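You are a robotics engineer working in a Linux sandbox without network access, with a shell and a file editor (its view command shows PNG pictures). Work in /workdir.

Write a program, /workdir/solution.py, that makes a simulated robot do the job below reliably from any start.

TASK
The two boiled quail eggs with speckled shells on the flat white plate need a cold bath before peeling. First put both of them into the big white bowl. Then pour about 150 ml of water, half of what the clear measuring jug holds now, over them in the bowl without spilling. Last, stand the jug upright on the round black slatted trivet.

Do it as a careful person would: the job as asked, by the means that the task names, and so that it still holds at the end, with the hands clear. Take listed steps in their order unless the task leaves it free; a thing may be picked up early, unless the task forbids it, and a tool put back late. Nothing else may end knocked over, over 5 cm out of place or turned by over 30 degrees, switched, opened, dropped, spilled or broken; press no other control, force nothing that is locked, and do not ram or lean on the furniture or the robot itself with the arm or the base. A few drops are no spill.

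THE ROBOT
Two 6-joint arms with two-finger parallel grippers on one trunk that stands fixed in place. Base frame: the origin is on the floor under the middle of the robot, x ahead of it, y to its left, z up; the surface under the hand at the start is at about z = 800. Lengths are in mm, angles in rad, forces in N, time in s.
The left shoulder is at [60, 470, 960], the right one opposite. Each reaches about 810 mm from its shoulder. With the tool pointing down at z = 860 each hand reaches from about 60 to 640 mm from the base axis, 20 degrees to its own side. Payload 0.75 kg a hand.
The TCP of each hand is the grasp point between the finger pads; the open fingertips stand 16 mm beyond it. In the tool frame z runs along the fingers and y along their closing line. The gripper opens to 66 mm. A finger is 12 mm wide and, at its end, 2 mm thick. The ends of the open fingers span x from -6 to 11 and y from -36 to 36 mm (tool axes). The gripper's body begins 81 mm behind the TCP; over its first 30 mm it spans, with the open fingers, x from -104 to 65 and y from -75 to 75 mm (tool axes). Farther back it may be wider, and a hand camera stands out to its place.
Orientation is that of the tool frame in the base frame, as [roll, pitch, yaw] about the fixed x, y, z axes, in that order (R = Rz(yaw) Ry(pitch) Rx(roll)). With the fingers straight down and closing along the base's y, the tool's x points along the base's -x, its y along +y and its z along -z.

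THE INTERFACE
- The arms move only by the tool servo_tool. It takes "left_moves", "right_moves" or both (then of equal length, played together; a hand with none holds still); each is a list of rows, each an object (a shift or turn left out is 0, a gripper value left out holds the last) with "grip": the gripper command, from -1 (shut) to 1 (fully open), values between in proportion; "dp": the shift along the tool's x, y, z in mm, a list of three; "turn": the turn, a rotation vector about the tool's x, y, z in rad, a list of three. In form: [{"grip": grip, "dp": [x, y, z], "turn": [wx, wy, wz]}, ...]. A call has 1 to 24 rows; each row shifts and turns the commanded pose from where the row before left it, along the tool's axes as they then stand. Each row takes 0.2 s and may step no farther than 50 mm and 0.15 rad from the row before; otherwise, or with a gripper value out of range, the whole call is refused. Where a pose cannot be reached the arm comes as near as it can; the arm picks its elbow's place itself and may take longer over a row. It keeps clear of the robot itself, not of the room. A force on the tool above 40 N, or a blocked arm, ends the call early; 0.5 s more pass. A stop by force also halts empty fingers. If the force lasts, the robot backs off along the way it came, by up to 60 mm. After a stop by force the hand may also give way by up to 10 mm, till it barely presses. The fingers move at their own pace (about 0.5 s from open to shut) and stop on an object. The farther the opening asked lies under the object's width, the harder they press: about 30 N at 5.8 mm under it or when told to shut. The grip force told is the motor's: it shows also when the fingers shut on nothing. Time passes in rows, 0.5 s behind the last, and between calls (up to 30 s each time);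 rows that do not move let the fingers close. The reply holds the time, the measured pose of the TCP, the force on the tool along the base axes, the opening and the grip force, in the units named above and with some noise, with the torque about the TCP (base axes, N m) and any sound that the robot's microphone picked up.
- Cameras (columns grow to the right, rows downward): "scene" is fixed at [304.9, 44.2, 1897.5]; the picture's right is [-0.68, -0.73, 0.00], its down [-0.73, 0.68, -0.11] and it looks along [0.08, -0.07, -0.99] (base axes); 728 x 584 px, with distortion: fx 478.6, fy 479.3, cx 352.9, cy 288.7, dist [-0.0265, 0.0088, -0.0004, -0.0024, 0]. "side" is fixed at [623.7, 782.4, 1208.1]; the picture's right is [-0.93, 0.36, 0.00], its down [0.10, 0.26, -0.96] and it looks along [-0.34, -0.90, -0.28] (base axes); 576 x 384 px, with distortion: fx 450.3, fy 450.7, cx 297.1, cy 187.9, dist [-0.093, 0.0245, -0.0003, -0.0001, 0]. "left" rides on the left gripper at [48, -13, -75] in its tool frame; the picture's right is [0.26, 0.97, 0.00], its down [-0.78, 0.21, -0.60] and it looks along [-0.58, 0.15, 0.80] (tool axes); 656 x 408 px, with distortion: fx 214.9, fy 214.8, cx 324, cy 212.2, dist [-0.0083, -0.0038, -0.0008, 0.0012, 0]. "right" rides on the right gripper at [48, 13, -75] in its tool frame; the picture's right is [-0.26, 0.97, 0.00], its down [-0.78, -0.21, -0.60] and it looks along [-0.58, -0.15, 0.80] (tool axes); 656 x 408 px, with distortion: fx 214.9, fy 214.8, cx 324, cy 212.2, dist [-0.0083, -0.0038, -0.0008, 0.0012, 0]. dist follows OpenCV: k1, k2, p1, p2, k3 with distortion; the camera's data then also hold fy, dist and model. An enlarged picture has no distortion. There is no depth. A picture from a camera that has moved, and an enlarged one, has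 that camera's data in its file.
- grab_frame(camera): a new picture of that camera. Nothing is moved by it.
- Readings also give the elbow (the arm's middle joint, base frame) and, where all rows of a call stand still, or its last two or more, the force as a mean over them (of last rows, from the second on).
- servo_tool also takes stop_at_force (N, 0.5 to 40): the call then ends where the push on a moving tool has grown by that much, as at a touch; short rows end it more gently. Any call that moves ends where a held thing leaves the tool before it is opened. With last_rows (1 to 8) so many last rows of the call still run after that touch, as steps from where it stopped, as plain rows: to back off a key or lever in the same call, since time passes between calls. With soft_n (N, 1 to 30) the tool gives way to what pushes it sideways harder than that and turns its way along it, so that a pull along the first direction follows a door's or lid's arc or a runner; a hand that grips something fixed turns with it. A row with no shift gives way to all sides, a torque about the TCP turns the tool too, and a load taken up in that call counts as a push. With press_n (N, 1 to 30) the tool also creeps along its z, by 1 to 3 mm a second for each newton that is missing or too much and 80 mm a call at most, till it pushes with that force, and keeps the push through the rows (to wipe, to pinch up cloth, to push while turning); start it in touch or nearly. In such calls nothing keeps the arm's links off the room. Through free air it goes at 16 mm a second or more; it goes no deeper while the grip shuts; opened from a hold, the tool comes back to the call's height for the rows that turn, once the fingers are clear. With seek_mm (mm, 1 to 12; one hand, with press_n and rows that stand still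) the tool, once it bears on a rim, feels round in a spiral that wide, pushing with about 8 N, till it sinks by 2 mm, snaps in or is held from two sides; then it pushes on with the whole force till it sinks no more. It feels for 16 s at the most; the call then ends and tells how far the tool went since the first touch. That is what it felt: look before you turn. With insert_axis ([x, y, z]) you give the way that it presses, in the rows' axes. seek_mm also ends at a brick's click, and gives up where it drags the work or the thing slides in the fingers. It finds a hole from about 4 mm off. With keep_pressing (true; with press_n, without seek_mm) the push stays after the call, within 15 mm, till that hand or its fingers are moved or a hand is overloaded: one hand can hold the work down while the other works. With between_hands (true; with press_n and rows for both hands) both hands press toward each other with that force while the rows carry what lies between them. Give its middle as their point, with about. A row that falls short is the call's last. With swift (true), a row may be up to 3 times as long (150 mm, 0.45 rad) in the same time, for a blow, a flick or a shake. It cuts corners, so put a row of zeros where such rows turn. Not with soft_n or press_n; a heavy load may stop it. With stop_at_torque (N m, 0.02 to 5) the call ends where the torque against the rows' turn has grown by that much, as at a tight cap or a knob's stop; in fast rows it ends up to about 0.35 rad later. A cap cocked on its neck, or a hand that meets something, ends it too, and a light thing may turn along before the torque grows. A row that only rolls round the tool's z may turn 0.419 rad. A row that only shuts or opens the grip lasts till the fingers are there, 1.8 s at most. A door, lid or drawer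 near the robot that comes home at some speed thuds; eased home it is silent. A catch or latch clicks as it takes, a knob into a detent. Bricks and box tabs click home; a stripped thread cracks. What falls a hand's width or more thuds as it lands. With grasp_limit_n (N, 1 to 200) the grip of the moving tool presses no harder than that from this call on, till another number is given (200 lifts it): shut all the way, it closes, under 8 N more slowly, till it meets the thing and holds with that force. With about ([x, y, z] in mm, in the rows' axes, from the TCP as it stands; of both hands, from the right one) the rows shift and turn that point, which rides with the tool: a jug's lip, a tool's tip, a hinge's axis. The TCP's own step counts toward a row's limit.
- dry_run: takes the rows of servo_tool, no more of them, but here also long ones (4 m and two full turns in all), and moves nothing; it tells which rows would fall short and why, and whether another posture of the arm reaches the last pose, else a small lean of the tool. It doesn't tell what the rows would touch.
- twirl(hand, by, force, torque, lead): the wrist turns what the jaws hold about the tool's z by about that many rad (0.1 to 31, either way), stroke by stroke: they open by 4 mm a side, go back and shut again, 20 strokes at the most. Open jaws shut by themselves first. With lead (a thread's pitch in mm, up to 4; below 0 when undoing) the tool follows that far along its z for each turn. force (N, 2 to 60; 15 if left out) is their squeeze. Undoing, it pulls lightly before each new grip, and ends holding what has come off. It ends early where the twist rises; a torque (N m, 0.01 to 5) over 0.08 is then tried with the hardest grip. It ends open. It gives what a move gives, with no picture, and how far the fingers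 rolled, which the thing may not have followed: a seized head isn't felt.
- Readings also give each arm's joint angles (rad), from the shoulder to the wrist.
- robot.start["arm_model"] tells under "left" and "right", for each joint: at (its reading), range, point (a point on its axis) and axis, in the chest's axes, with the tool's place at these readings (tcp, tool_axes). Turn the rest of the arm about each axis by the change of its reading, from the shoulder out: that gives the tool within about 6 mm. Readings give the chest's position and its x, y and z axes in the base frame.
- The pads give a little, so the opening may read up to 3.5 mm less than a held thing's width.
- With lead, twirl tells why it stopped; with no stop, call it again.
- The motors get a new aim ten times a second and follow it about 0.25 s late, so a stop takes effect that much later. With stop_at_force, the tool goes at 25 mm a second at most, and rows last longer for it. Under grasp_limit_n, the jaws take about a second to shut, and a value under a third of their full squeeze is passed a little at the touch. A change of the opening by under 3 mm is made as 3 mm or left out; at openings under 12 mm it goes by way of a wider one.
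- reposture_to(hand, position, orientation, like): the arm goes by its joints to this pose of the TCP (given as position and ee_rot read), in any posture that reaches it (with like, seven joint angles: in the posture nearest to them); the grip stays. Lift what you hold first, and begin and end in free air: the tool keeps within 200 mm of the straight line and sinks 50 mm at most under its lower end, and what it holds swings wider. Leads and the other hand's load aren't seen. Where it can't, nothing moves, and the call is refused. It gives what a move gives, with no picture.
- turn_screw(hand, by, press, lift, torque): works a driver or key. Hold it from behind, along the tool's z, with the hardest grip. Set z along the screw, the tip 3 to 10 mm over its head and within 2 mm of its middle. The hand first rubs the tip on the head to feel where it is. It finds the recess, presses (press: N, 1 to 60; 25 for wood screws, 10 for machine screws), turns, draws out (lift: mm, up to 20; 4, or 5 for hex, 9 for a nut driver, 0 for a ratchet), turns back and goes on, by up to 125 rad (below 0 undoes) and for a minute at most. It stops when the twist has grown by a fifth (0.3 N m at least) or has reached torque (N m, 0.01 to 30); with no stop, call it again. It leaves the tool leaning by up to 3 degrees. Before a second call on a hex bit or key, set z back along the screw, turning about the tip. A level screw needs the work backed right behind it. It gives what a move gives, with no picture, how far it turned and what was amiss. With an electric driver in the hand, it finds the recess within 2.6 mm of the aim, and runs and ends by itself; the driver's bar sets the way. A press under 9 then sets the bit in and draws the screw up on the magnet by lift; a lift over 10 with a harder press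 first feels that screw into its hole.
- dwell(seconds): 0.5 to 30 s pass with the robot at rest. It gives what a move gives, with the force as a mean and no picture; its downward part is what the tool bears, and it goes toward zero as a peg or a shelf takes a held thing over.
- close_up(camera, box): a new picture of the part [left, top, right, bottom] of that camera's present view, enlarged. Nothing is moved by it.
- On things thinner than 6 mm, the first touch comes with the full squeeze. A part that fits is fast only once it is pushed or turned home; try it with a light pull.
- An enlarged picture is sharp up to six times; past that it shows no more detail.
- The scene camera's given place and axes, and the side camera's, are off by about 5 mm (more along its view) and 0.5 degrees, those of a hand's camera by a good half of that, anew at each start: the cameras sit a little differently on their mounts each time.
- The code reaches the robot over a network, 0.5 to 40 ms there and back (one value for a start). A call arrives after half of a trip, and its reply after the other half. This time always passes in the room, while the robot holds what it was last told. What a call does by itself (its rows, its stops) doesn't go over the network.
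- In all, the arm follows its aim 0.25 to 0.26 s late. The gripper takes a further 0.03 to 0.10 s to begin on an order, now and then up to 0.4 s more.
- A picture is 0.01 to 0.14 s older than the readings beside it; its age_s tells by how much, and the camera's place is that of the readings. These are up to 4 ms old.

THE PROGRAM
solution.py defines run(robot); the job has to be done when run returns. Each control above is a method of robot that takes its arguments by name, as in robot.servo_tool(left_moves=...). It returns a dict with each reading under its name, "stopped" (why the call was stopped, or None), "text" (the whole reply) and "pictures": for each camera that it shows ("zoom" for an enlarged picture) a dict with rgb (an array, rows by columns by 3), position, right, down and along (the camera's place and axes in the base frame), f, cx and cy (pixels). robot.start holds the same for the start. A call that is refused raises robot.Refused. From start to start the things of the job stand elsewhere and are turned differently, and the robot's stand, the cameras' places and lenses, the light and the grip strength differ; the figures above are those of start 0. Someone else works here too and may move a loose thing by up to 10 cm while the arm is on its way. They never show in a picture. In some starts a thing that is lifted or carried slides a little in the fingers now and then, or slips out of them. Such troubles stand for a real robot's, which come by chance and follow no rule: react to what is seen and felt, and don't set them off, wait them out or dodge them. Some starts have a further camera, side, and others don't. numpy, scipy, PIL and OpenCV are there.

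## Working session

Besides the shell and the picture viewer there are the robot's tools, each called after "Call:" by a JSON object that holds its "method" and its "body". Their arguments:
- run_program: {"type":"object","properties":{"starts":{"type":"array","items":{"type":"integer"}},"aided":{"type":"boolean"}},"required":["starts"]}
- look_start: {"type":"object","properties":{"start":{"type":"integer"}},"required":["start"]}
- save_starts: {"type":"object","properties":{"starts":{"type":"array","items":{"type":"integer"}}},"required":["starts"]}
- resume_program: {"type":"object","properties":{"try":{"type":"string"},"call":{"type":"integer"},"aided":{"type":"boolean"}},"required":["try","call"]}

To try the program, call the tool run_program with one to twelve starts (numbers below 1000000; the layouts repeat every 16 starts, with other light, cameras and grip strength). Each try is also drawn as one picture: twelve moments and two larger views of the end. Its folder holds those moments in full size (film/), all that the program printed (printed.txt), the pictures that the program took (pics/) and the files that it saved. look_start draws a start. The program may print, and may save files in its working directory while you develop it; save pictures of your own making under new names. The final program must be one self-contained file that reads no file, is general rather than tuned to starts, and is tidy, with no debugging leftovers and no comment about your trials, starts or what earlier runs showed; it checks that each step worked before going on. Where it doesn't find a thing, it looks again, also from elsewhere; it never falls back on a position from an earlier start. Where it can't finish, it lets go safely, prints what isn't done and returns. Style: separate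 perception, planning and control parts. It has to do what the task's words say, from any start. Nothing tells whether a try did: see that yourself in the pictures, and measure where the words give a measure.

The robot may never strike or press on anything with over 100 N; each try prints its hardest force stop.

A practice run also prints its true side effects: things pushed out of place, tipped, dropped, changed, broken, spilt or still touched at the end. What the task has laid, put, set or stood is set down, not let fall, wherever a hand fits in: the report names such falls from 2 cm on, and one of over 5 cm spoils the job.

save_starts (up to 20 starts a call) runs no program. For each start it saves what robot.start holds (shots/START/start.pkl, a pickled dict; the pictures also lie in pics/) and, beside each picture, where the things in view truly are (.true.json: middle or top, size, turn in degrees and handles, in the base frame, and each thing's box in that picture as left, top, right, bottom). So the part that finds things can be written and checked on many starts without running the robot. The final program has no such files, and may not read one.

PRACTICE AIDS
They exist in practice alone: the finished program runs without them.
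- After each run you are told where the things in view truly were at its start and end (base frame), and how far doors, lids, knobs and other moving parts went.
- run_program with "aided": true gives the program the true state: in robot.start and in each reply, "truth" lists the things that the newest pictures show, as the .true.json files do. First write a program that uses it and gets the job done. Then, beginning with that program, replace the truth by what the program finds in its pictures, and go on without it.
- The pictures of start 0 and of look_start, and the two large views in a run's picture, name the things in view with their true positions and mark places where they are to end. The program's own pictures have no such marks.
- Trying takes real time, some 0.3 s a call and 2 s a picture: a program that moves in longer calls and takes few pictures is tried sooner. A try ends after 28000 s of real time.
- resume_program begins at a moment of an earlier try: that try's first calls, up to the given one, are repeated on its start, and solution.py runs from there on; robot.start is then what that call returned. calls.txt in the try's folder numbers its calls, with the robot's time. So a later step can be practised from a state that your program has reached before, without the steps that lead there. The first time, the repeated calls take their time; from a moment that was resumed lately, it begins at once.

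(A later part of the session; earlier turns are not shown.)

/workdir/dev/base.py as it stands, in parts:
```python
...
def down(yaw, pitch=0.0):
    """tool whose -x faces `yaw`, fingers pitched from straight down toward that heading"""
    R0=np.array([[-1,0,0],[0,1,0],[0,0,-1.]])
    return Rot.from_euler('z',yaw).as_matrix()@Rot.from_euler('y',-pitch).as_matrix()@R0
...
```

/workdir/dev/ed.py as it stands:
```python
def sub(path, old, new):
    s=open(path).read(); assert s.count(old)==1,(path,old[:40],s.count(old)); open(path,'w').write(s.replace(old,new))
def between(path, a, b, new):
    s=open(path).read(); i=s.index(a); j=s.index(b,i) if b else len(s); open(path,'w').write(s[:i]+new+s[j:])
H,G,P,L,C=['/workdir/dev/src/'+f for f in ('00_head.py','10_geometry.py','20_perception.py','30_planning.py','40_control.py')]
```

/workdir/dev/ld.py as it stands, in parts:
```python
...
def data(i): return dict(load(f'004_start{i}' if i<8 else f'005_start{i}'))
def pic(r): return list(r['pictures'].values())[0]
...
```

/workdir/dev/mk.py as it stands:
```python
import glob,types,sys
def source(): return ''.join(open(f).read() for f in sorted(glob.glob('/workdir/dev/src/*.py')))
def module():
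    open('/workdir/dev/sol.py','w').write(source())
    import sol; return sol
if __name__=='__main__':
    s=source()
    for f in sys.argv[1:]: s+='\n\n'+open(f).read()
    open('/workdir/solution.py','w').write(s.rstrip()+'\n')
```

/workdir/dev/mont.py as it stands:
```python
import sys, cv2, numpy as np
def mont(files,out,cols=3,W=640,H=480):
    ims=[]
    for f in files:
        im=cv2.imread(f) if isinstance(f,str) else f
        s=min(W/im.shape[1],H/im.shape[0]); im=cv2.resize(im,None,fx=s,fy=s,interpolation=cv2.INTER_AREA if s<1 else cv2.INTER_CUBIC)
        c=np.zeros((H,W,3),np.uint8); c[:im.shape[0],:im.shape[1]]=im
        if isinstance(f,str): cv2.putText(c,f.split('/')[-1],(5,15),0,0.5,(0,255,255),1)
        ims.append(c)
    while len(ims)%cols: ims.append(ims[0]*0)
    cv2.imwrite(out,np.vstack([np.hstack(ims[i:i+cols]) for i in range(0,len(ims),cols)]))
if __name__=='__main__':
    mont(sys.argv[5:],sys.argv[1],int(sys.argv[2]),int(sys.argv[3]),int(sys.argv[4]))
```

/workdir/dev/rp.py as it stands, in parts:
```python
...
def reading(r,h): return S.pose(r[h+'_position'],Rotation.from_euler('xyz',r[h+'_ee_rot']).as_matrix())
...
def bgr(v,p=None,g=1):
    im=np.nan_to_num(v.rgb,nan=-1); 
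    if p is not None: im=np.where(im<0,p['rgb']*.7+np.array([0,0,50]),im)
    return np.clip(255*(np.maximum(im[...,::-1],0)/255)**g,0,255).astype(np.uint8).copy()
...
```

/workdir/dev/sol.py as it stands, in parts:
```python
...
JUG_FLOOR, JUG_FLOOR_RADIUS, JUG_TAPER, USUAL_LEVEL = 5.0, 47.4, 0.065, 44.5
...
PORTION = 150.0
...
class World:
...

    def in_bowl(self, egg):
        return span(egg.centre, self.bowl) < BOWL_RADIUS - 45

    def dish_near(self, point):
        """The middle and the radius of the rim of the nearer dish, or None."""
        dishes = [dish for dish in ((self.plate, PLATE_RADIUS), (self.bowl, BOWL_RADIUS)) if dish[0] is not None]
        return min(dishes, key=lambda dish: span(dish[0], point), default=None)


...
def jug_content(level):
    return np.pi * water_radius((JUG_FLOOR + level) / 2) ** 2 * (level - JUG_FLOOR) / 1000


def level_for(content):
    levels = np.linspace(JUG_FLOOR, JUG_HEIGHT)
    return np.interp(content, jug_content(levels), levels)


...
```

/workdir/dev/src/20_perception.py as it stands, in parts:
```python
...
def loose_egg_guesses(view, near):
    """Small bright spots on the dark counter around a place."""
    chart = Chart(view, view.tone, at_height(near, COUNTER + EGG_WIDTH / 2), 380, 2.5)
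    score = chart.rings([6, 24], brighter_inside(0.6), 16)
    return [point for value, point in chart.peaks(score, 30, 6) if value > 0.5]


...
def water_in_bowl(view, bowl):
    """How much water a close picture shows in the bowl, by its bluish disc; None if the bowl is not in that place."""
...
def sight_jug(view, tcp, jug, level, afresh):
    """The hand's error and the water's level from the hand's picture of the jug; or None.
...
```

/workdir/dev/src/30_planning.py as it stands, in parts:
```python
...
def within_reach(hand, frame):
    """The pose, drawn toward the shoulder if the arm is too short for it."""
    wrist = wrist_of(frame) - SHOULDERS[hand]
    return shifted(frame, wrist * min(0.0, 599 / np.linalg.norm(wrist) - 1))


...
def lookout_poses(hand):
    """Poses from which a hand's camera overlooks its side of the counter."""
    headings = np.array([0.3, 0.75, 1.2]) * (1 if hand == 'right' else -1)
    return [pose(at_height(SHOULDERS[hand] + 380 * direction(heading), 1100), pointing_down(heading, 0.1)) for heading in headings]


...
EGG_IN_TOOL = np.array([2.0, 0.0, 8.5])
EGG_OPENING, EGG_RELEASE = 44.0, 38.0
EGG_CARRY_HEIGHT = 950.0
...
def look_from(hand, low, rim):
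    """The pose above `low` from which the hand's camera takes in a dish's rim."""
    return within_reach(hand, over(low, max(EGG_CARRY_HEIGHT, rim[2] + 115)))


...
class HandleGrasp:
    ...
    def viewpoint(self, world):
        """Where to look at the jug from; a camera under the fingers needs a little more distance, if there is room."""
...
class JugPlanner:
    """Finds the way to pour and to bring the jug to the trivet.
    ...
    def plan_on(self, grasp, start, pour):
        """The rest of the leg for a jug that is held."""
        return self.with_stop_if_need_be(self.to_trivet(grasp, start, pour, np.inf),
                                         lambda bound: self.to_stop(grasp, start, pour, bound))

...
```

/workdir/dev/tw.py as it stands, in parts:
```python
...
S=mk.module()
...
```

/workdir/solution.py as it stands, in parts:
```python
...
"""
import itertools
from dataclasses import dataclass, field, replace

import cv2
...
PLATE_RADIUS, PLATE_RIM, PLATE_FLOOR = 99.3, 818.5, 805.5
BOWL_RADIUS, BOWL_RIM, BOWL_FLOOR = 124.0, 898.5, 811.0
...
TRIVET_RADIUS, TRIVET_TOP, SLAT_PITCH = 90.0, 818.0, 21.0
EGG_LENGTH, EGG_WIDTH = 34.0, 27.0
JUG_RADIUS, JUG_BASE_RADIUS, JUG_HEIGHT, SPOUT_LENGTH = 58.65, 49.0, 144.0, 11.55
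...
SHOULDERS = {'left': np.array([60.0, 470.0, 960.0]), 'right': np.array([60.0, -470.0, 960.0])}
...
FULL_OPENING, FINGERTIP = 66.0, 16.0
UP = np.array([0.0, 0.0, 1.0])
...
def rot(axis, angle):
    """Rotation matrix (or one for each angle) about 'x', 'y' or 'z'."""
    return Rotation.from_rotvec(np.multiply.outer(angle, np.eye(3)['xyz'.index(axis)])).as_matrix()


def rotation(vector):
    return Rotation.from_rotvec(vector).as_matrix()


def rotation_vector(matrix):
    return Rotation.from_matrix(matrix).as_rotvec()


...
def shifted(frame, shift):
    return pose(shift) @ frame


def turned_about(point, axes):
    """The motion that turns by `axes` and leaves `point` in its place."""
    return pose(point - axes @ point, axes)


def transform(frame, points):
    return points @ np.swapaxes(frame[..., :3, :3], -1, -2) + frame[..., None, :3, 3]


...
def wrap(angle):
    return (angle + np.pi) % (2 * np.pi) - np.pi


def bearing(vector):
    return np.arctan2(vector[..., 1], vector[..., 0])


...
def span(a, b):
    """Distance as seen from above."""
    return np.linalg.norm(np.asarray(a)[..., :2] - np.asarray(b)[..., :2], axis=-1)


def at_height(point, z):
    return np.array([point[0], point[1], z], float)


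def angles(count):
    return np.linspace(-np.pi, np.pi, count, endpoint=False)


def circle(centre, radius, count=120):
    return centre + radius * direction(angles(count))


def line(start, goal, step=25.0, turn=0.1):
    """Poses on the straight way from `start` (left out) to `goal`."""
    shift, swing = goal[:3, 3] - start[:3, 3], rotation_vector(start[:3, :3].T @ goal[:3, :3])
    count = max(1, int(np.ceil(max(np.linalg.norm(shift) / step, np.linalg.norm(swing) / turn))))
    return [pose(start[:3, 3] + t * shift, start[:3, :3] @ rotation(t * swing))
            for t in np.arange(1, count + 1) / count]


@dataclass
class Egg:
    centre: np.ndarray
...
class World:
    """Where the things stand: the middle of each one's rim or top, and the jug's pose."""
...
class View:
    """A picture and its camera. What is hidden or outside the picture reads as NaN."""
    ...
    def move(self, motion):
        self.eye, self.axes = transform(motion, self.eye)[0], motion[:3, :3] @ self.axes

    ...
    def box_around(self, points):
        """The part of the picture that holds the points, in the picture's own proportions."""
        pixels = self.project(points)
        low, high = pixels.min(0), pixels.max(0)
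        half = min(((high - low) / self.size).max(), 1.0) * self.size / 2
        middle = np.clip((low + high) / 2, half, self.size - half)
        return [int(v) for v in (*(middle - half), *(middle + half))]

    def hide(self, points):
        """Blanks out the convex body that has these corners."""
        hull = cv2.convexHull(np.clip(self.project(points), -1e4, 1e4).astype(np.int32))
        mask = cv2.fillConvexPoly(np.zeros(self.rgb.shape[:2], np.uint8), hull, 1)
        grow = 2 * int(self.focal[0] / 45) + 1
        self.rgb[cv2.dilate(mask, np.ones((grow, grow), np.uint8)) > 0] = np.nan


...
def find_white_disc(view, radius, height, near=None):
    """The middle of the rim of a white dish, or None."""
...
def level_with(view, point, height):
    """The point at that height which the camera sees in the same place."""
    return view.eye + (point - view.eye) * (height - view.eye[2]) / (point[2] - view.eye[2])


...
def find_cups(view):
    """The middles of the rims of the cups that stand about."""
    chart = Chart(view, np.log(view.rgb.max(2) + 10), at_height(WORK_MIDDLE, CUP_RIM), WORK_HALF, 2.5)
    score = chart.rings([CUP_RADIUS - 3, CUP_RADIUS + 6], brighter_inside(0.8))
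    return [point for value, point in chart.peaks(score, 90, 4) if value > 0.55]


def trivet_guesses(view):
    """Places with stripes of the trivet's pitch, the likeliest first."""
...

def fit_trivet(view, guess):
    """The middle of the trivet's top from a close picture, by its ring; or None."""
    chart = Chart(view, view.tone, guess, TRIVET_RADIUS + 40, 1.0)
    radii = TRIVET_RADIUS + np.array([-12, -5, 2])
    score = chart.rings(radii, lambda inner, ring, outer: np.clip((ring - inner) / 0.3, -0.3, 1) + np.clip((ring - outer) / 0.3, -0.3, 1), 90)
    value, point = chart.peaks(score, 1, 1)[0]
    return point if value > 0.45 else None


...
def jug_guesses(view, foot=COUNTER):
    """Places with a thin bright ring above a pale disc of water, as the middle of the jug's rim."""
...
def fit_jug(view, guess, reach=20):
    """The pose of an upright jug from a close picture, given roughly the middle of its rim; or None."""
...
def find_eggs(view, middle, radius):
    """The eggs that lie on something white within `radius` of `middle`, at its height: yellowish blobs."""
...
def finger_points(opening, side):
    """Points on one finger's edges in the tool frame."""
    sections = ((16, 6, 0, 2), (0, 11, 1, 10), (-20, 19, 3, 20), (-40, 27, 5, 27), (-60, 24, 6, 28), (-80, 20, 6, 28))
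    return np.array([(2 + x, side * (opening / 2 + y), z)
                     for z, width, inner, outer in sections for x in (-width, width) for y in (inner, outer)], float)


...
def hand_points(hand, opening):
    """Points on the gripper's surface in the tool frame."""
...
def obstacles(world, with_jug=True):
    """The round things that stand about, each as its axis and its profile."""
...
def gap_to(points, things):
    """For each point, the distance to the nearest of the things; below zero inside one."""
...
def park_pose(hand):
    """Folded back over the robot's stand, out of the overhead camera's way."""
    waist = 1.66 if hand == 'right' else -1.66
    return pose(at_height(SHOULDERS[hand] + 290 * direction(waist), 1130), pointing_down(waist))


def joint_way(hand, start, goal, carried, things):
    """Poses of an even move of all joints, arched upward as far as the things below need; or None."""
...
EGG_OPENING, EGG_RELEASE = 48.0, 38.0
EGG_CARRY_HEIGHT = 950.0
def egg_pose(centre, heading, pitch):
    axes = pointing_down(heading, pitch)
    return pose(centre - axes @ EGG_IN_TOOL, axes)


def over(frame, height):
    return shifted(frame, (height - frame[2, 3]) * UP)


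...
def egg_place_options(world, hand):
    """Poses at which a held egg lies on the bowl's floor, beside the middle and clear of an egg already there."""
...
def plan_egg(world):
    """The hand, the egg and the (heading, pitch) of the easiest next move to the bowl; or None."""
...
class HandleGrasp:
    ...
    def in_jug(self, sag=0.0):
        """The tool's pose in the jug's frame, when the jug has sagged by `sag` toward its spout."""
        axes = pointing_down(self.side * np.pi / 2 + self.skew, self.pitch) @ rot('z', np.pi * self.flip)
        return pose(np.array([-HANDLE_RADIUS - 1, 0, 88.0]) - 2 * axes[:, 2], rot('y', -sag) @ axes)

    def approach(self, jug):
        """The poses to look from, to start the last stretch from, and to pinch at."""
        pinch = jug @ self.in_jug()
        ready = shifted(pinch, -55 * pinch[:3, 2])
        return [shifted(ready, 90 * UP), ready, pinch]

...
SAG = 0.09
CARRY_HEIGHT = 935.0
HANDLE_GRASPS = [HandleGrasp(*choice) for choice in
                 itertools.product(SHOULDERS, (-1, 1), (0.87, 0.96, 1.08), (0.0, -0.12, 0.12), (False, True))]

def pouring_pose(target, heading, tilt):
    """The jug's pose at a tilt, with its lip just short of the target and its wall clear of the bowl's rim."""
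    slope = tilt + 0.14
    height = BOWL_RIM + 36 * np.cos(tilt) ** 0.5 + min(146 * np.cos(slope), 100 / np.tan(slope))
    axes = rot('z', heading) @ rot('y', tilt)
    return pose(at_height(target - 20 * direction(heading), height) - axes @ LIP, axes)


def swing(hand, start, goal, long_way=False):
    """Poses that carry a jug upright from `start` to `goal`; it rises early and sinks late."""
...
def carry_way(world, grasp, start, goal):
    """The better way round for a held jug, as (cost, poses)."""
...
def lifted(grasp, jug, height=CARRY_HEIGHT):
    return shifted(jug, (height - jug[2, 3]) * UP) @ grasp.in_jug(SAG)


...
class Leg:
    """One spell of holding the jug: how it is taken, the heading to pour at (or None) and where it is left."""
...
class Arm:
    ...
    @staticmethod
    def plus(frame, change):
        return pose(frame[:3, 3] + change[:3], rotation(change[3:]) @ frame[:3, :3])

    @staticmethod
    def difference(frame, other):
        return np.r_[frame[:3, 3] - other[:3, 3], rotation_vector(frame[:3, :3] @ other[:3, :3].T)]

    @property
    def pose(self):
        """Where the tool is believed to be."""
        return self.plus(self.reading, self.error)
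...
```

```bash
cd /workdir/dev; cat > src/40_control.py <<'EOF'
# ---------------------------------------------------------------------------------------------
# Control
# ---------------------------------------------------------------------------------------------

class Trouble(Exception):
    """A step did not go as planned; the robot has to look again before it goes on."""


class Camera:
    """Takes pictures and finds the things of the job in them."""

    def __init__(self, robot, name, put_right=lambda view: view):
        self.robot, self.name, self.put_right = robot, name, put_right
        self.view = View(robot.start['pictures'][name])

    def look(self):
        self.view = self.put_right(View(self.robot.grab_frame(camera=self.name)['pictures'][self.name]))
        return self.view

    def zoom(self, centre, radius):
        box = self.view.box_around(circle(centre, radius, 16))
        return self.put_right(View(self.robot.close_up(camera=self.name, box=box)['pictures']['zoom']))

    def trivet(self):
        found = (fit_trivet(self.zoom(guess, 125), guess) for guess in trivet_guesses(self.view))
        return next((trivet for trivet in found if trivet is not None), None)

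    def jug(self, trivet):
        for guess in jug_guesses(self.view):
            if trivet is not None and span(guess, trivet) < TRIVET_RADIUS:
                guess = level_with(self.view, guess, TRIVET_TOP + JUG_HEIGHT)
            jug = fit_jug(self.zoom(guess, 115), guess)
            if jug is not None:
                return jug
        return None

    def eggs(self, world):
        """The eggs in the bowl, on the plate and, if some are still missing, on the counter nearby."""
        eggs = []
        for dish, floor, radius in ((world.bowl, BOWL_FLOOR, 70), (world.plate, PLATE_FLOOR, 88)):
            if dish is not None:
                middle = at_height(dish, floor + EGG_WIDTH / 2)
                eggs += find_eggs(self.zoom(middle, 110), middle, radius)
        if len(eggs) < EGG_COUNT and world.plate is not None:
            for guess in loose_egg_guesses(self.view, world.plate):
                if gap_to(guess[None], obstacles(world))[0] > -25:
                    eggs += find_eggs(self.zoom(guess, 80), guess, 25)[:1]
        return eggs[:EGG_COUNT]

    def fill_in(self, world, with_eggs):
        """Adds to the world what it still lacks and a new picture shows; tells whether it is complete."""
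        view = self.look()
        if world.bowl is None:
            world.bowl = find_white_disc(view, BOWL_RADIUS, BOWL_RIM)
        if world.plate is None:
            world.plate = find_white_disc(view, PLATE_RADIUS, PLATE_RIM)
        if world.trivet is None:
            world.trivet = self.trivet()
        if world.jug is None:
            world.jug = self.jug(world.trivet)
        if not world.cups:
            world.cups = [cup for cup in find_cups(view) if world.jug is None or span(cup, world.jug[:3, 3]) > 80]
        if with_eggs and len(world.eggs) < EGG_COUNT:
            world.eggs += [egg for egg in self.eggs(world) if all(span(egg.centre, known.centre) > 22 for known in world.eggs)]
        return world.is_laid_out() and (not with_eggs or len(world.eggs) >= EGG_COUNT)


class Arm:
    """One arm. Goals are true poses; `error` (from the hand's camera) and `lag` (from the readings) turn them into commands."""

    def __init__(self, robot, hand):
        self.robot, self.hand = robot, hand
        self.camera = Camera(robot, hand, self.put_right)
        self.note(robot.start)
        self.command = self.reading
        self.error, self.lag = np.zeros(6), np.zeros(6)

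    def note(self, reply):
        axes = Rotation.from_euler('xyz', reply[self.hand + '_ee_rot']).as_matrix()
        self.reading = pose(reply[self.hand + '_position'], axes)
        self.opening = reply[self.hand + '_grip_width']

    @property
    def pose(self):
        """Where the tool is believed to be."""
        return plus(self.reading, self.error)

    @property
    def tcp(self):
        return self.pose[:3, 3]

    def put_right(self, view):
        """A picture of the hand's camera with the fingers blanked out, and from where the hand is believed to be."""
        for side in (-1, 1):
            view.hide(transform(self.reading, finger_points(self.opening, side)[:-4]))
        view.move(self.pose @ np.linalg.inv(self.reading))
        return view

    def correct(self, motion):
        """Takes over an error that the hand's last picture has shown."""
        self.error = difference(motion @ self.pose, self.reading)
        self.camera.view.move(motion)

    def sight_dish(self, centre, radius):
        """Corrects the hand by a look at a dish; tells whether the dish was there."""
        motion = sight_dish(self.camera.look(), self.tcp, centre, radius)
        if motion is not None:
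            self.correct(motion)
        return motion is not None

    def send(self, rows, **options):
        reply = self.robot.servo_tool(**{self.hand + '_moves': rows}, **options)
        self.note(reply)
        if reply['stopped'] or 'out of reach' in reply['text']:
            self.command, self.lag = self.reading, np.zeros(6)
            raise Trouble(f'the {self.hand} arm: {reply["stopped"] or "a pose was out of reach"}')

    def follow(self, goals, step=40.0, turn=0.13):
        """Moves through the poses, at most `step` and `turn` a row."""
        commands = [self.command]
        for goal in goals:
            commands += line(commands[-1], within_reach(self.hand, plus(plus(goal, -self.error), self.lag)), step, turn)
        moves = [np.linalg.inv(a) @ b for a, b in zip(commands, commands[1:])]
        rows = [{'dp': move[:3, 3].tolist(), 'turn': rotation_vector(move[:3, :3]).tolist()} for move in moves]
        for first in range(0, len(rows), 24):
            self.send(rows[first:first + 24])
        self.command = commands[-1]

    def miss(self, goal):
        return difference(goal, self.pose)

    def take_up(self, goal, gain=0.8):
        """Adds to later commands what the soft joints have left the tool short of the goal."""
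        limit = np.array([22, 22, 26, 0.09, 0.09, 0.09])
        self.lag = np.clip(self.lag + gain * self.miss(goal), -limit, limit)

    def reach(self, goal, step=15.0, stages=1, tries=1):
        """Goes straight to the goal in stages, making up for the lag after each, and tries again while it is off."""
        length = np.linalg.norm(goal[:3, 3] - self.tcp)
        for stage in line(self.pose, goal, length / stages + 1e-3, np.inf)[:-1] + tries * [goal]:
            self.follow([stage], step, 0.07)
            off = np.linalg.norm(self.miss(stage)[:3])
            self.take_up(stage)
            if stage is goal and off < 2.5:
                break

    def rise(self, goal, step=20.0):
        """Goes up; the lag then lies the other way than on the way down."""
        self.lag = np.array([0, 0, 8.0, 0, 0, 0])
        self.reach(goal, step)

    def travel(self, goal, world):
        """Takes the empty hand through free air to a pose."""
        if self.tcp[2] < EGG_CARRY_HEIGHT - 20:
            self.rise(over(self.pose, EGG_CARRY_HEIGHT))
        self.error, self.lag = np.zeros(6), np.zeros(6)
        way = joint_way(self.hand, self.command, goal, hand_points(self.hand, FULL_OPENING), obstacles(world))
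        if way is None:
            raise Trouble(f'the {self.hand} arm has no free way')
        self.follow(way, 48, 0.145)

    def open_to(self, opening):
        self.send([{'grip': 2 * opening / FULL_OPENING - 1}])

    def close(self, force):
        self.send([{'grip': -1.0}], grasp_limit_n=force)
        self.wait(0.5)

    def wait(self, seconds):
        self.note(self.robot.dwell(seconds=seconds))

    def holds_egg(self):
        return 18 < self.opening < 36

    def holds_handle(self):
        return 5 < self.opening < 17


class Job:
    """Looks, takes the next step, and looks again, until all is done."""

    def __init__(self, robot):
        self.arms = {hand: Arm(robot, hand) for hand in SHOULDERS}
        self.overhead = Camera(robot, 'scene')
        self.world = World()
        self.content = jug_content(USUAL_LEVEL)
        self.poured = 0.0

    @property
    def wanted(self):
        """Midway between the amount that the task names and half of what the jug was seen to hold."""
        return (PORTION + np.clip(self.content / 2, 0.85 * PORTION, 1.15 * PORTION)) / 2

    def eggs_are_in(self):
        return self.poured > 0 or sum(map(self.world.in_bowl, self.world.eggs)) >= EGG_COUNT

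    def needs_water(self):
        return self.poured < self.wanted - 15

    def jug_is_on_trivet(self):
        world = self.world
        return world.jug is not None and world.trivet is not None and span(world.jug[:3, 3], world.trivet) < 32

    def undone(self):
        steps = {'the eggs are not both in the bowl': self.world.bowl is None or not self.eggs_are_in(),
                 'the water is not poured': self.needs_water(),
                 'the jug is not on the trivet': not self.jug_is_on_trivet()}
        return [step for step, is_open in steps.items() if is_open]

    def do(self):
        for _ in range(16):
            try:
                self.survey()
                if not self.undone():
                    break
                self.move_jug() if self.eggs_are_in() else self.move_egg()
            except Trouble as trouble:
                print(f'Looking again, because {trouble}.')
        with suppress(Trouble):
            self.park()

    # Looking

    def park(self):
        for arm in self.arms.values():
            if np.linalg.norm(arm.reading[:3, 3] - park_pose(arm.hand)[:3, 3]) > 30:
                arm.travel(park_pose(arm.hand), self.world)

    def vantage_points(self, world):
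        """The overhead camera, twice, and then each hand's camera from above the counter."""
        yield from 2 * [self.overhead]
        for arm in self.arms.values():
            arm.open_to(FULL_OPENING)
            for lookout in lookout_poses(arm.hand):
                arm.travel(lookout, world)
                if world.dish_near(arm.tcp):
                    arm.sight_dish(*world.dish_near(arm.tcp))
                yield arm.camera
            self.park()

    def survey(self):
        """Finds everything anew, with the hands out of the way."""
        self.park()
        world = World()
        complete = any(camera.fill_in(world, with_eggs=not self.poured) for camera in self.vantage_points(world))
        self.world = world
        self.park()
        if not world.is_laid_out():
            raise Trouble('not everything could be found')
        if self.poured:
            self.measure_water()

    def measure_water(self):
        water = water_in_bowl(self.overhead.zoom(self.world.bowl, 135), self.world.bowl)
        if water is None:
            raise Trouble('the bowl is not to be seen where it was')
        self.poured = water or self.poured

    def follow_up(self):
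        """Sees from overhead whether the bowl or the trivet has been moved, while a hand is busy."""
        world, view = self.world, self.overhead.look()
        bowl = find_white_disc(view, BOWL_RADIUS, BOWL_RIM, near=world.bowl)
        trivet = fit_trivet(self.overhead.zoom(world.trivet, 210), world.trivet, 120)
        moved = False
        if bowl is not None and span(bowl, world.bowl) > 8:
            world.bowl, world.eggs, moved = bowl, [Egg(egg.centre + bowl - world.bowl, egg.yaw) for egg in world.eggs], True
        if trivet is not None and span(trivet, world.trivet) > 8:
            world.trivet, moved = trivet, True
        return moved

    # The eggs

    def move_egg(self):
        plan = plan_egg(self.world)
        if plan is None:
            raise Trouble('no egg that is left can be found and reached')
        hand, egg, (heading, pitch) = plan
        arm = self.arms[hand]
        origin = self.pick_egg(arm, egg, heading, pitch)
        for _ in range(3):
            try:
                return self.put_egg_in_bowl(arm)
            except Trouble as trouble:
                if not arm.holds_egg():
                    raise
                print(f'Looking again, because {trouble}.')
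                self.carry_egg(arm, over(origin, EGG_CARRY_HEIGHT))
                self.follow_up()
        self.lay_egg(arm, origin)

    def egg_seen(self, view, egg, within):
        eggs = [found for found in find_eggs(view, egg.centre, 45) if span(found.centre, egg.centre) < within]
        if not eggs:
            raise Trouble('the egg is no longer where it was')
        return min(eggs, key=lambda found: span(found.centre, egg.centre))

    def pick_egg(self, arm, egg, heading, pitch):
        """Lifts an egg and gives the pose at which it was taken."""
        centre, radius = self.world.dish_near(egg.centre)
        arm.open_to(EGG_OPENING)
        arm.travel(look_from(arm.hand, egg_pose(nearer_to(egg.centre, centre, 50), heading, pitch), centre), self.world)
        if not arm.sight_dish(centre, radius):
            raise Trouble('the dish is not under the hand')
        if span(egg.centre, centre) > 80:
            arm.reach(over(egg_pose(egg.centre, heading, pitch), EGG_CARRY_HEIGHT), 30)
            arm.camera.look()
        egg = self.egg_seen(arm.camera.view, egg, 22)
        try:
            arm.reach(shifted(egg_pose(egg.centre, heading, pitch), 42 * UP), stages=2)
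            low = egg_pose(self.egg_seen(arm.camera.look(), egg, 15).centre, heading, pitch)
            arm.reach(shifted(low, 24 * UP), 8, tries=2)
            arm.reach(low, 6, stages=2)
            arm.close(EGG_SQUEEZE)
        finally:
            arm.rise(over(arm.pose, EGG_CARRY_HEIGHT))
        if not arm.holds_egg():
            raise Trouble('the egg is not in the fingers')
        return low

    def carry_egg(self, arm, goal):
        if arm.tcp[2] < EGG_CARRY_HEIGHT - 20:
            arm.rise(over(arm.pose, EGG_CARRY_HEIGHT))
        way = joint_way(arm.hand, arm.pose, goal, hand_points(arm.hand, EGG_WIDTH), obstacles(self.world))
        if way is None:
            raise Trouble('there is no free way for the egg')
        arm.follow(way, 25)
        if not arm.holds_egg():
            raise Trouble('the egg has slipped out')

    def put_egg_in_bowl(self, arm):
        places = egg_place_options(self.world, arm.hand)
        if not places:
            raise Trouble('the bowl is out of reach')
        low = places[0][1]
        self.carry_egg(arm, look_from(arm.hand, low, self.world.bowl))
        if not arm.sight_dish(self.world.bowl, BOWL_RADIUS):
            raise Trouble('the bowl is not under the hand')
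        self.lay_egg(arm, low)

    def lay_egg(self, arm, low):
        arm.reach(shifted(low, 2 * UP), 12, stages=4)
        arm.open_to(EGG_RELEASE)
        arm.rise(over(low, EGG_CARRY_HEIGHT))

    # The jug

    def move_jug(self):
        """Takes the jug, pours if the plan says so, and stands it down again."""
        world, eye = self.world, self.overhead.view.eye
        leg = JugPlanner(world, eye).plan(self.needs_water())[1]
        if leg is None:
            raise Trouble('the jug cannot be reached or brought to its place')
        arm, grasp = self.arms[leg.grasp.hand], leg.grasp
        self.take_jug(arm, grasp)
        for _ in range(4):
            try:
                if leg.heading is not None:
                    self.pour(arm, grasp, leg.heading)
                return self.stand_jug(arm, leg)
            except Trouble as trouble:
                if not arm.holds_handle():
                    raise
                print(f'Looking again, because {trouble}.')
                self.hold_upright(arm, grasp)
                self.follow_up()
                leg = JugPlanner(world, eye).plan_on(grasp, arm.pose, self.needs_water())[1]
                if leg is None:
                    break
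        self.stand_jug(arm, Leg(grasp, None, world.jug, CARRY_HEIGHT))

    def see_jug(self, arm, afresh):
        level = level_for(self.content - self.poured)
        found = sight_jug(arm.camera.look(), arm.tcp, self.world.jug, level, afresh)
        if found is None:
            raise Trouble('the jug is not to be seen where it was')
        arm.correct(found[0])
        if not (afresh or self.poured):
            self.content = jug_content(found[1])

    def take_jug(self, arm, grasp):
        jug = self.world.jug
        above, ready, pinch = grasp.approach(jug)
        arm.open_to(grasp.OPENING)
        arm.travel(grasp.viewpoint(self.world), self.world)
        self.see_jug(arm, afresh=True)
        arm.reach(above, 25)
        try:
            arm.reach(ready, 20, tries=2)
            self.see_jug(arm, afresh=False)
            arm.reach(pinch, 8, stages=3, tries=2)
            arm.close(200)
            if not arm.holds_handle():
                raise Trouble('the handle is not in the fingers')
        except Trouble:
            self.let_go(arm, grasp, jug)
            raise
        arm.lag = np.array([0, 0, 12.0, 0, 0, 0])
        arm.reach(lifted(grasp, jug, jug[2, 3] + 35), 6)
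        arm.reach(lifted(grasp, jug), 15)

    def let_go(self, arm, grasp, jug):
        ready = grasp.approach(jug)[1]
        arm.open_to(grasp.OPENING)
        arm.lag = np.array([0, 0, 6.0, 0, 0, 0])
        arm.reach(ready, 10, stages=2)
        arm.reach(shifted(ready, 50 * UP), 25)

    def hold_upright(self, arm, grasp):
        jug = arm.pose @ np.linalg.inv(grasp.in_jug(SAG))
        arm.rise(lifted(grasp, pose(jug[:3, 3], rot('z', bearing(jug[:3, 0])))), 12)

    def carry_jug(self, arm, grasp, goal):
        way = carry_way(self.world, grasp, arm.pose, goal)[1] or swing(arm.hand, arm.pose, goal)
        arm.follow(eased(way, 16, 0.07))
        arm.take_up(goal)
        if not arm.holds_handle():
            raise Trouble('the jug has slipped out')

    def pour(self, arm, grasp, heading):
        """Tips the jug by small steps until the bowl shows the wanted amount."""
        def tipped(start, end):
            tilts = np.linspace(start, end, int(abs(end - start) / 0.05) + 2)[1:]
            return [pouring_pose(self.world.bowl, heading, tilt) @ grasp.in_jug(SAG) for tilt in tilts]

        self.carry_jug(arm, grasp, tipped(0, 0)[-1])
        self.measure_water()
        tilt, step = 0.0, DRY_TILT / 3
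        try:
            while self.poured < self.wanted - 5:
                if tilt > STEEPEST_TILT:
                    raise Trouble('the bowl does not fill')
                way = tipped(tilt, tilt + step)
                tilt += step
                arm.follow(way)
                if tilt < DRY_TILT + 0.001:
                    arm.take_up(way[-1])
                if tilt > DRY_TILT - 0.001:
                    arm.wait(1.5)
                    self.measure_water()
                    step = np.clip(0.5 * (self.wanted - self.poured) / POURED_PER_RAD, 0.004, 0.03)
        finally:
            arm.lag[2] += 6
            arm.follow(tipped(tilt, 0))
        arm.take_up(tipped(0, 0)[-1])

    def stand_jug(self, arm, leg):
        """Carries the jug to its rest and lowers it until the hand no longer follows."""
        grasp, rest = leg.grasp, leg.rest
        if self.follow_up():
            raise Trouble('something has been moved')
        self.carry_jug(arm, grasp, lifted(grasp, rest, leg.height))
        if self.follow_up():
            raise Trouble('something has been moved')
        arm.reach(lifted(grasp, rest, rest[2, 3] + 30), 12, stages=2, tries=2)
        for height in np.arange(24, -36, -4):
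            goal = lifted(grasp, rest, rest[2, 3] + height)
            arm.follow([goal], 2)
            if arm.miss(goal)[2] < -8:
                break
        else:
            raise Trouble('the jug has found nothing to stand on')
        self.let_go(arm, grasp, arm.pose @ np.linalg.inv(grasp.in_jug(SAG)))


def run(robot):
    job = Job(robot)
    job.do()
    print('Not done: ' + '; '.join(job.undone()) if job.undone() else f'Done, with about {job.poured:.0f} ml in the bowl.')
EOF
python - <<'EOF'
from ed import *
sub(H,"import itertools\n","import itertools\nfrom contextlib import suppress\n")
sub(H,"EGG_LENGTH, EGG_WIDTH = 34.0, 27.0","EGG_COUNT, EGG_LENGTH, EGG_WIDTH = 2, 34.0, 27.0")
sub(G,"def turned_about",'''def plus(frame, change):
    """The pose changed by a shift and a turn about its own origin, both along the base axes."""
    return pose(frame[:3, 3] + change[:3], rotation(change[3:]) @ frame[:3, :3])


def difference(frame, other):
    return np.r_[frame[:3, 3] - other[:3, 3], rotation_vector(frame[:3, :3] @ other[:3, :3].T)]


def turned_about''')
sub(G,"def angles(",'''def nearer_to(point, other, distance):
    """The point, drawn level toward the other until it is no farther from it than `distance`."""
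    return point + at_height(other - point, 0) * max(0.0, 1 - distance / (span(point, other) + 1e-9))


def angles(''')
sub(G,"@dataclass\nclass Egg",'''def eased(way, step, turn):
    """Poses along a way, at most `step` and `turn` apart, that gather speed and lose it again gently."""
    changes = np.array([difference(b, a) for a, b in zip(way, way[1:])])
    sizes = np.maximum(np.linalg.norm(changes[:, :3], axis=1) / step, np.linalg.norm(changes[:, 3:], axis=1) / turn)
    marks = np.r_[0, np.cumsum(sizes + 1e-6)]
    rows = np.arange(int(marks[-1]) + 4)
    progress = np.cumsum(np.minimum(4, np.minimum(rows, rows[::-1]) + 1))
    places = np.interp(progress / progress[-1] * marks[-1], marks, np.arange(len(way)))
    return [plus(way[i], (place - i) * changes[i]) for place, i in zip(places, np.minimum(places.astype(int), len(way) - 2))]


@dataclass
class Egg''')
sub(G,"    def in_bowl(self",'''    def is_laid_out(self):
        return all(thing is not None for thing in (self.bowl, self.plate, self.trivet, self.jug))

    def in_bowl(self''')
sub(L,"EGG_OPENING, EGG_RELEASE = 44.0, 38.0","EGG_OPENING, EGG_RELEASE, EGG_SQUEEZE = 44.0, 38.0, 5.0")
sub(L,"CARRY_HEIGHT = 935.0\n","CARRY_HEIGHT = 935.0\nDRY_TILT, STEEPEST_TILT, POURED_PER_RAD = 0.9, 1.36, 1000.0\n")
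sub(P,"def fit_trivet(view, guess):","def fit_trivet(view, guess, reach=40):")
sub(P,"TRIVET_RADIUS + 40, 1.0)","TRIVET_RADIUS + reach, 1.0)")
sub(C,"""        complete = any(camera.fill_in(world, with_eggs=not self.poured) for camera in self.vantage_points(world))
""","""        for camera in self.vantage_points(world):
            if camera.fill_in(world, with_eggs=not self.poured):
                break
""")
EOF
cat > dbg.py <<'EOF'
import pickle, traceback, time as _time
np.set_printoptions(precision=2, suppress=True, linewidth=200)
LOG = []; LINES = []
_print = print
def say(*a):
    LINES.append(f'[{sum(not n.startswith("mark") for n, _, _ in LOG) - 1}] ' + ' '.join(str(x) for x in a))
def print(*a):
    _print(*a); say('PRINT', *a)
class Spy:
    def __init__(s, robot):
        s._r = robot; s.start = robot.start; s.Refused = robot.Refused; s.n = 0
        LOG.append(('start', {}, robot.start))
    def __getattr__(s, name):
        f = getattr(s._r, name)
        def call(**kw):
            r = f(**kw); s.n += 1
            LOG.append((name, kw, r))
            if r.get('stopped'): say('   STOP', r['stopped'])
            for l in r.get('text', '').split('\n'):
                if any(k in l for k in ('short', 'sound', 'out of reach')): say('   TEXT', l[:200])
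            return r
        return call
def plain(v):
    if hasattr(v, '__dataclass_fields__'): return {a: plain(b) for a, b in vars(v).items()}
    if isinstance(v, list): return [plain(x) for x in v]
    return v
def mark(tag, **kw): LOG.append(('mark:' + tag, {k: plain(v) for k, v in kw.items()}, {}))
def dump():
    pickle.dump(LOG, open('log.pkl', 'wb')); open('trace.txt', 'w').write('\n'.join(LINES) + '\n')
def true(name):
    return [t for t in LOG[[i for i, x in enumerate(LOG) if not x[0].startswith('mark')][-1]][2].get('truth', []) if name in t['name']]
def traced(cls, name, after=None, before=None):
    f = getattr(cls, name)
    def g(self, *a, **k):
        if before: before(self, *a, **k)
        r = f(self, *a, **k)
        if after: after(self, r, *a, **k)
        return r
    setattr(cls, name, g)
def e6(v): return f'{v[:3].round(1)} {np.degrees(v[3:]).round(1)}'
def legs(found):
    c, l = found
    if l is None: return 'NONE'
    return f'{c:.2f} {l.grasp} pour {None if l.heading is None else round(np.degrees(l.heading))} rest {l.rest[:3, 3].round()} {np.degrees(bearing(l.rest[:3, 0])):.0f} h {l.height}'
def jugs(arm):
    t = true('jug'); g = getattr(arm, 'grasp', None)
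    if not t or g is None or not arm.holds_handle(): return ''
    j = arm.pose @ np.linalg.inv(g.in_jug(SAG)); t = t[0]
    return f'| jug off {(np.array(t["centre"]) - transform(j, np.array([-15, 0, 72.]))[0]).round()} tilt true {t.get("tilt")} bel {np.degrees(np.arccos(j[2, 2])):.1f} dyaw {np.degrees(wrap(np.radians(t["yaw"]) + np.pi - bearing(j[:3, 0]))):.0f}'
traced(Arm, 'correct', lambda s, r, *a: say('  error', s.hand, e6(s.error), 'at', s.tcp.round()))
traced(Arm, 'reach', lambda s, r, goal, *a, **k: say('  reach', goal[:3, 3].round(), 'miss', e6(s.miss(goal)), 'lag', s.lag[:3].round(), 'w', s.opening))
traced(Arm, 'close', lambda s, r, *a: say('  closed', s.opening))
traced(Arm, 'sight_dish', lambda s, r, c, rad: mark('dish', centre=c, radius=rad, ok=r, hand=s.hand))
traced(Job, 'egg_seen', lambda s, r, view, egg, within: say('  egg shift', (r.centre-egg.centre).round(1), round(np.degrees(wrap(2*(r.yaw-egg.yaw))/2))))
traced(Job, 'survey', lambda s, r: (mark('survey', world=s.world), say('SURVEY bowl', s.world.bowl.round(), 'plate', s.world.plate.round(), 'trivet', s.world.trivet.round(), 'jug', s.world.jug[:3, 3].round(), round(np.degrees(bearing(s.world.jug[:3, 0]))), 'eggs', [e.centre[:2].round() for e in s.world.eggs], 'cups', len(s.world.cups))))
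traced(Job, 'pick_egg', before=lambda s, arm, egg, h, p: say('PICK', arm.hand, egg.centre.round(), round(h, 2), p))
traced(Job, 'take_jug', before=lambda s, arm, g: setattr(arm, 'grasp', g))
traced(Job, 'see_jug', lambda s, r, arm, afresh: say('  content', round(s.content)), lambda s, arm, afresh: mark('jug', world=s.world, afresh=afresh, error=arm.error, hand=arm.hand))
traced(Job, 'measure_water', lambda s, r: say('  water', round(s.poured), *[jugs(a) for a in s.arms.values()]), lambda s: mark('water', bowl=s.world.bowl))
traced(Job, 'follow_up', lambda s, r: say('  follow_up', r, *[jugs(a) for a in s.arms.values()]), lambda s: mark('follow', world=s.world))
traced(Job, 'let_go', before=lambda s, arm, g, j: say('  let go at', j[:3, 3].round(), 'lag', arm.lag[:3].round(), jugs(arm)))
traced(JugPlanner, 'plan', lambda s, r, *a: say('PLAN', legs(r)))
traced(JugPlanner, 'plan_on', lambda s, r, *a: say('PLAN ON', legs(r)))
_run = run
def run(robot):
    try: _run(Spy(robot))
    except Exception:
        traceback.print_exc(); say(traceback.format_exc())
    dump()
EOF
python mk.py dbg.py; python t5.py 2>&1 | tail -20; python -m pyflakes ../solution.py 2>&1 | head
```

```text
0 bowl [ 7.6 -0.1] plate [ 4.8 -2.4] cups [12, 12] triv [5, 501] [1. 4.] jug [10, 264] (array([10.2,  1.8]), np.float64(-0.7)) eggs [(3, 4), (5, 4)] [0.1 0.8 0.2 0.1 0. ]
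1 bowl [-7.8 -0.2] plate [-9.3 -0.1] cups [6, 7] triv [10, 86] [-11.   2.] jug [6, 164] (array([-5.4,  1.2]), np.float64(-1.6)) eggs [(8, 48)] [0.2 0.8 0.2 0.1 0. ]
2 bowl [-5.1 -1.2] plate [-2.2 -2.6] cups [10, 202] triv [8, 97] [-9. -4.] jug [8, 206] (array([-7.2, -0.7]), np.float64(-1.6)) eggs [(3, 1)] [0.1 0.8 0.1 0.1 0. ]
3 bowl [0.1 7.3] plate [1.7 8.1] cups [10, 8, 786] triv [5, 95] [0. 8.] jug [6, 199] (array([0.5, 8.1]), np.float64(1.1)) eggs [(9, -3), (9, 5)] [0.1 0.8 0.1 0.1 0. ]
4 bowl [-1.2 -5.9] plate [-1.5 -5.7] cups [2, 2] triv [6, 93] [-1. -2.] jug [6, 203] (array([ 0.2, -5.7]), np.float64(-1.4)) eggs [(6, -2), (5, -1)] [0.1 0.8 0.1 0.2 0. ]
5 bowl [3.  5.3] plate [3.9 7.8] cups [5, 6, 702] triv [7, 93] [3. 6.] jug [4, 190] (array([2.4, 2.5]), np.float64(1.8)) eggs [(8, -1), (7, 0)] [0.1 0.8 0.1 0.2 0. ]
6 bowl [-6.5 -2.3] plate [-6.1 -4. ] cups [10, 10, 214] triv [9, 95] [-11.  -2.] jug [6, 200] (array([-5.8, -0.9]), np.float64(-1.1)) eggs [(7, -2)] [0.1 0.8 0.1 0.1 0. ]
7 bowl [4.  1.9] plate [5.8 3.6] cups [2] triv [6, 88] [5. 1.] jug [3, 198] (array([3.5, 0.8]), np.float64(-2.4)) eggs [(7, -4), (7, -3)] [0.1 0.8 0.1 0.1 0. ]
8 bowl [11.4  0. ] plate [11.4 -0.4] cups [13, 11] triv [11, 92] [9. 2.] jug [13, 219] (array([13.7,  0.7]), np.float64(2.3)) eggs [(11, 4), (12, -1)] [0.1 0.8 0.1 0.1 0. ]
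9 bowl [-12.5   0.9] plate [-12.2   2.2] cups [10, 10] triv [11, 87] [-12.   2.] jug [13, 275] (array([-11.5,  -0.3]), np.float64(1.4)) eggs [(12, 0)] [0.1 0.8 0.1 0.1 0. ]
10 bowl [-4.6 -5.8] plate [-3.8 -7.5] cups [8, 10] triv [8, 98] [-9. -3.] jug [7, 147] (array([-6., -3.]), np.float64(-0.6)) eggs [] [0.1 0.8 0.1 0.2 0. ]
11 bowl [-1.9 -1.8] plate [-1.7 -0.5] cups [2, 5] triv [4, 86] [-4. -1.] jug [3, 205] (array([-1.4, -2.5]), np.float64(1.4)) eggs [(2, 3), (3, -1)] [0.1 0.8 0.1 0.1 0. ]
12 bowl [1.9 0.3] plate [ 1.5 -2. ] cups [8, 8] triv [4, 87] [-3.  4.] jug [5, 191] (array([2.6, 3.5]), np.float64(-1.5)) eggs [(2, -6), (2, 1)] [0.1 0.8 0.1 0.1 0. ]
13 bowl [  4.4 -11.7] plate [  3.9 -12.4] cups [12, 12] triv [10, 96] [ 3. -9.] jug [13, 181] (array([  5.8, -10.5]), np.float64(-1.8)) eggs [(14, 4)] [0.1 0.8 0.1 0.1 0. ]
14 bowl [6.5 3.2] plate [7.6 5.2] cups [8, 8] triv [10, 80] [10.  4.] jug [6, 204] (array([6.7, 1. ]), np.float64(-1.0)) eggs [(9, 2), (9, 0)] [0.1 0.8 0.1 0.1 0. ]
15 bowl [-10.1   3.9] plate [-11.1   6.1] cups [7, 9] triv [9, 92] [-8.  6.] jug [10, 295] (array([-8.7,  1.9]), np.float64(-0.9)) eggs [(12, 1), (12, 0)] [0.1 0.8 0.1 0.1 0. ]
python3.13: No module named pyflakes
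```

```bash
cd /workdir/dev; cat t5.py ld.py; cat > t12.py <<'EOF'
from rp import *
from ld import data,pic
ims=[]
for i in (1,2,6,9,10,13):
    d=data(i); print(i,list(d))
    k=[k for k in d if 'egg' in k or 'plate' in k][0]
    ims.append(bgr(S.View(pic(d[k]))))
mont(ims,'m.png',3,500,400)
EOF
python t12.py
```

```text
from tw import *
from ld import data,pic
import time
np.set_printoptions(precision=1,suppress=True,linewidth=200)
for i in range(16):
    w,eye=world(i); d=data(i); v=S.View(pic(d['scene'])); t=time.time()
    b=S.find_white_disc(v,S.BOWL_RADIUS,S.BOWL_RIM); p=S.find_white_disc(v,S.PLATE_RADIUS,S.PLATE_RIM); t1=time.time()
    e=lambda a,b: None if a is None else (a-b)[:2]
    cups=S.find_cups(v); tg=S.trivet_guesses(v); tr=S.fit_trivet(S.View(pic(d['trivet'])),tg[0]); t2=time.time()
    jg=S.jug_guesses(v); t3=time.time(); j=S.fit_jug(S.View(pic(d['measuring jug'])),jg[0]); t4=time.time()
    eggs=S.find_eggs(S.View(pic(d['side plate'])),S.at_height(p,819),88)
    print(i,'bowl',e(b,w.bowl),'plate',e(p,w.plate),'cups',[round(min(S.span(c,x) for x in w.cups)) for c in cups],'triv',[round(S.span(x,w.trivet)) for x in tg],e(tr,w.trivet),'jug',[round(S.span(x,w.jug[:3,3])) for x in jg[:2]],
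      None if j is None else (e(j[:3,3],w.jug[:3,3]),round(np.degrees(S.wrap(S.bearing(j[:3,0])-S.bearing(w.jug[:3,0]))),1)),
      'eggs',[min(((round(S.span(x.centre,y.centre)),round(np.degrees(S.wrap(2*(x.yaw-y.yaw))/2))) for y in w.eggs),default=None) for x in eggs],np.diff([t,t1,t2,t3,t4,time.time()]))
import sys,glob,pickle
sys.path.insert(0,'/workdir/dev')
from base import *
from mont import mont
def load(d): return pickle.load(open(f'/workdir/runs/{d}/log.pkl','rb'))
def data(i): return dict(load(f'004_start{i}' if i<8 else f'005_start{i}'))
def pic(r): return list(r['pictures'].values())[0]
import json
def truth(i):
    out=[]
    srcs=[r.get('truth',[]) for r in data(i).values()]
    for k in ('scene','left','right','side'):
        try: srcs.append(json.load(open(f'/workdir/shots/{i}/pics/000_{k}.true.json'))['things'])
        except FileNotFoundError: pass
    for s in srcs:
        for t in s:
            if 'centre' in t and not any(o['name']==t['name'] and np.linalg.norm(np.subtract(o['centre'],t['centre']))<5 for o in out): out.append(t)
    T={}
    for t in out: T.setdefault(t['name'],[]).append(t)
    return T
1 ['start', 'park', 'scene', 'measuring jug', 'serving bowl', 'side plate', 'trivet']
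2 ['start', 'park', 'scene', 'measuring jug', 'serving bowl', 'side plate', 'trivet']
6 ['start', 'park', 'scene', 'measuring jug', 'serving bowl', 'side plate', 'trivet']
9 ['start', 'park', 'scene', 'measuring jug', 'serving bowl', 'side plate', 'trivet']
10 ['start', 'park', 'scene', 'measuring jug', 'serving bowl', 'side plate', 'trivet']
13 ['start', 'park', 'scene', 'measuring jug', 'serving bowl', 'side plate', 'trivet']
```

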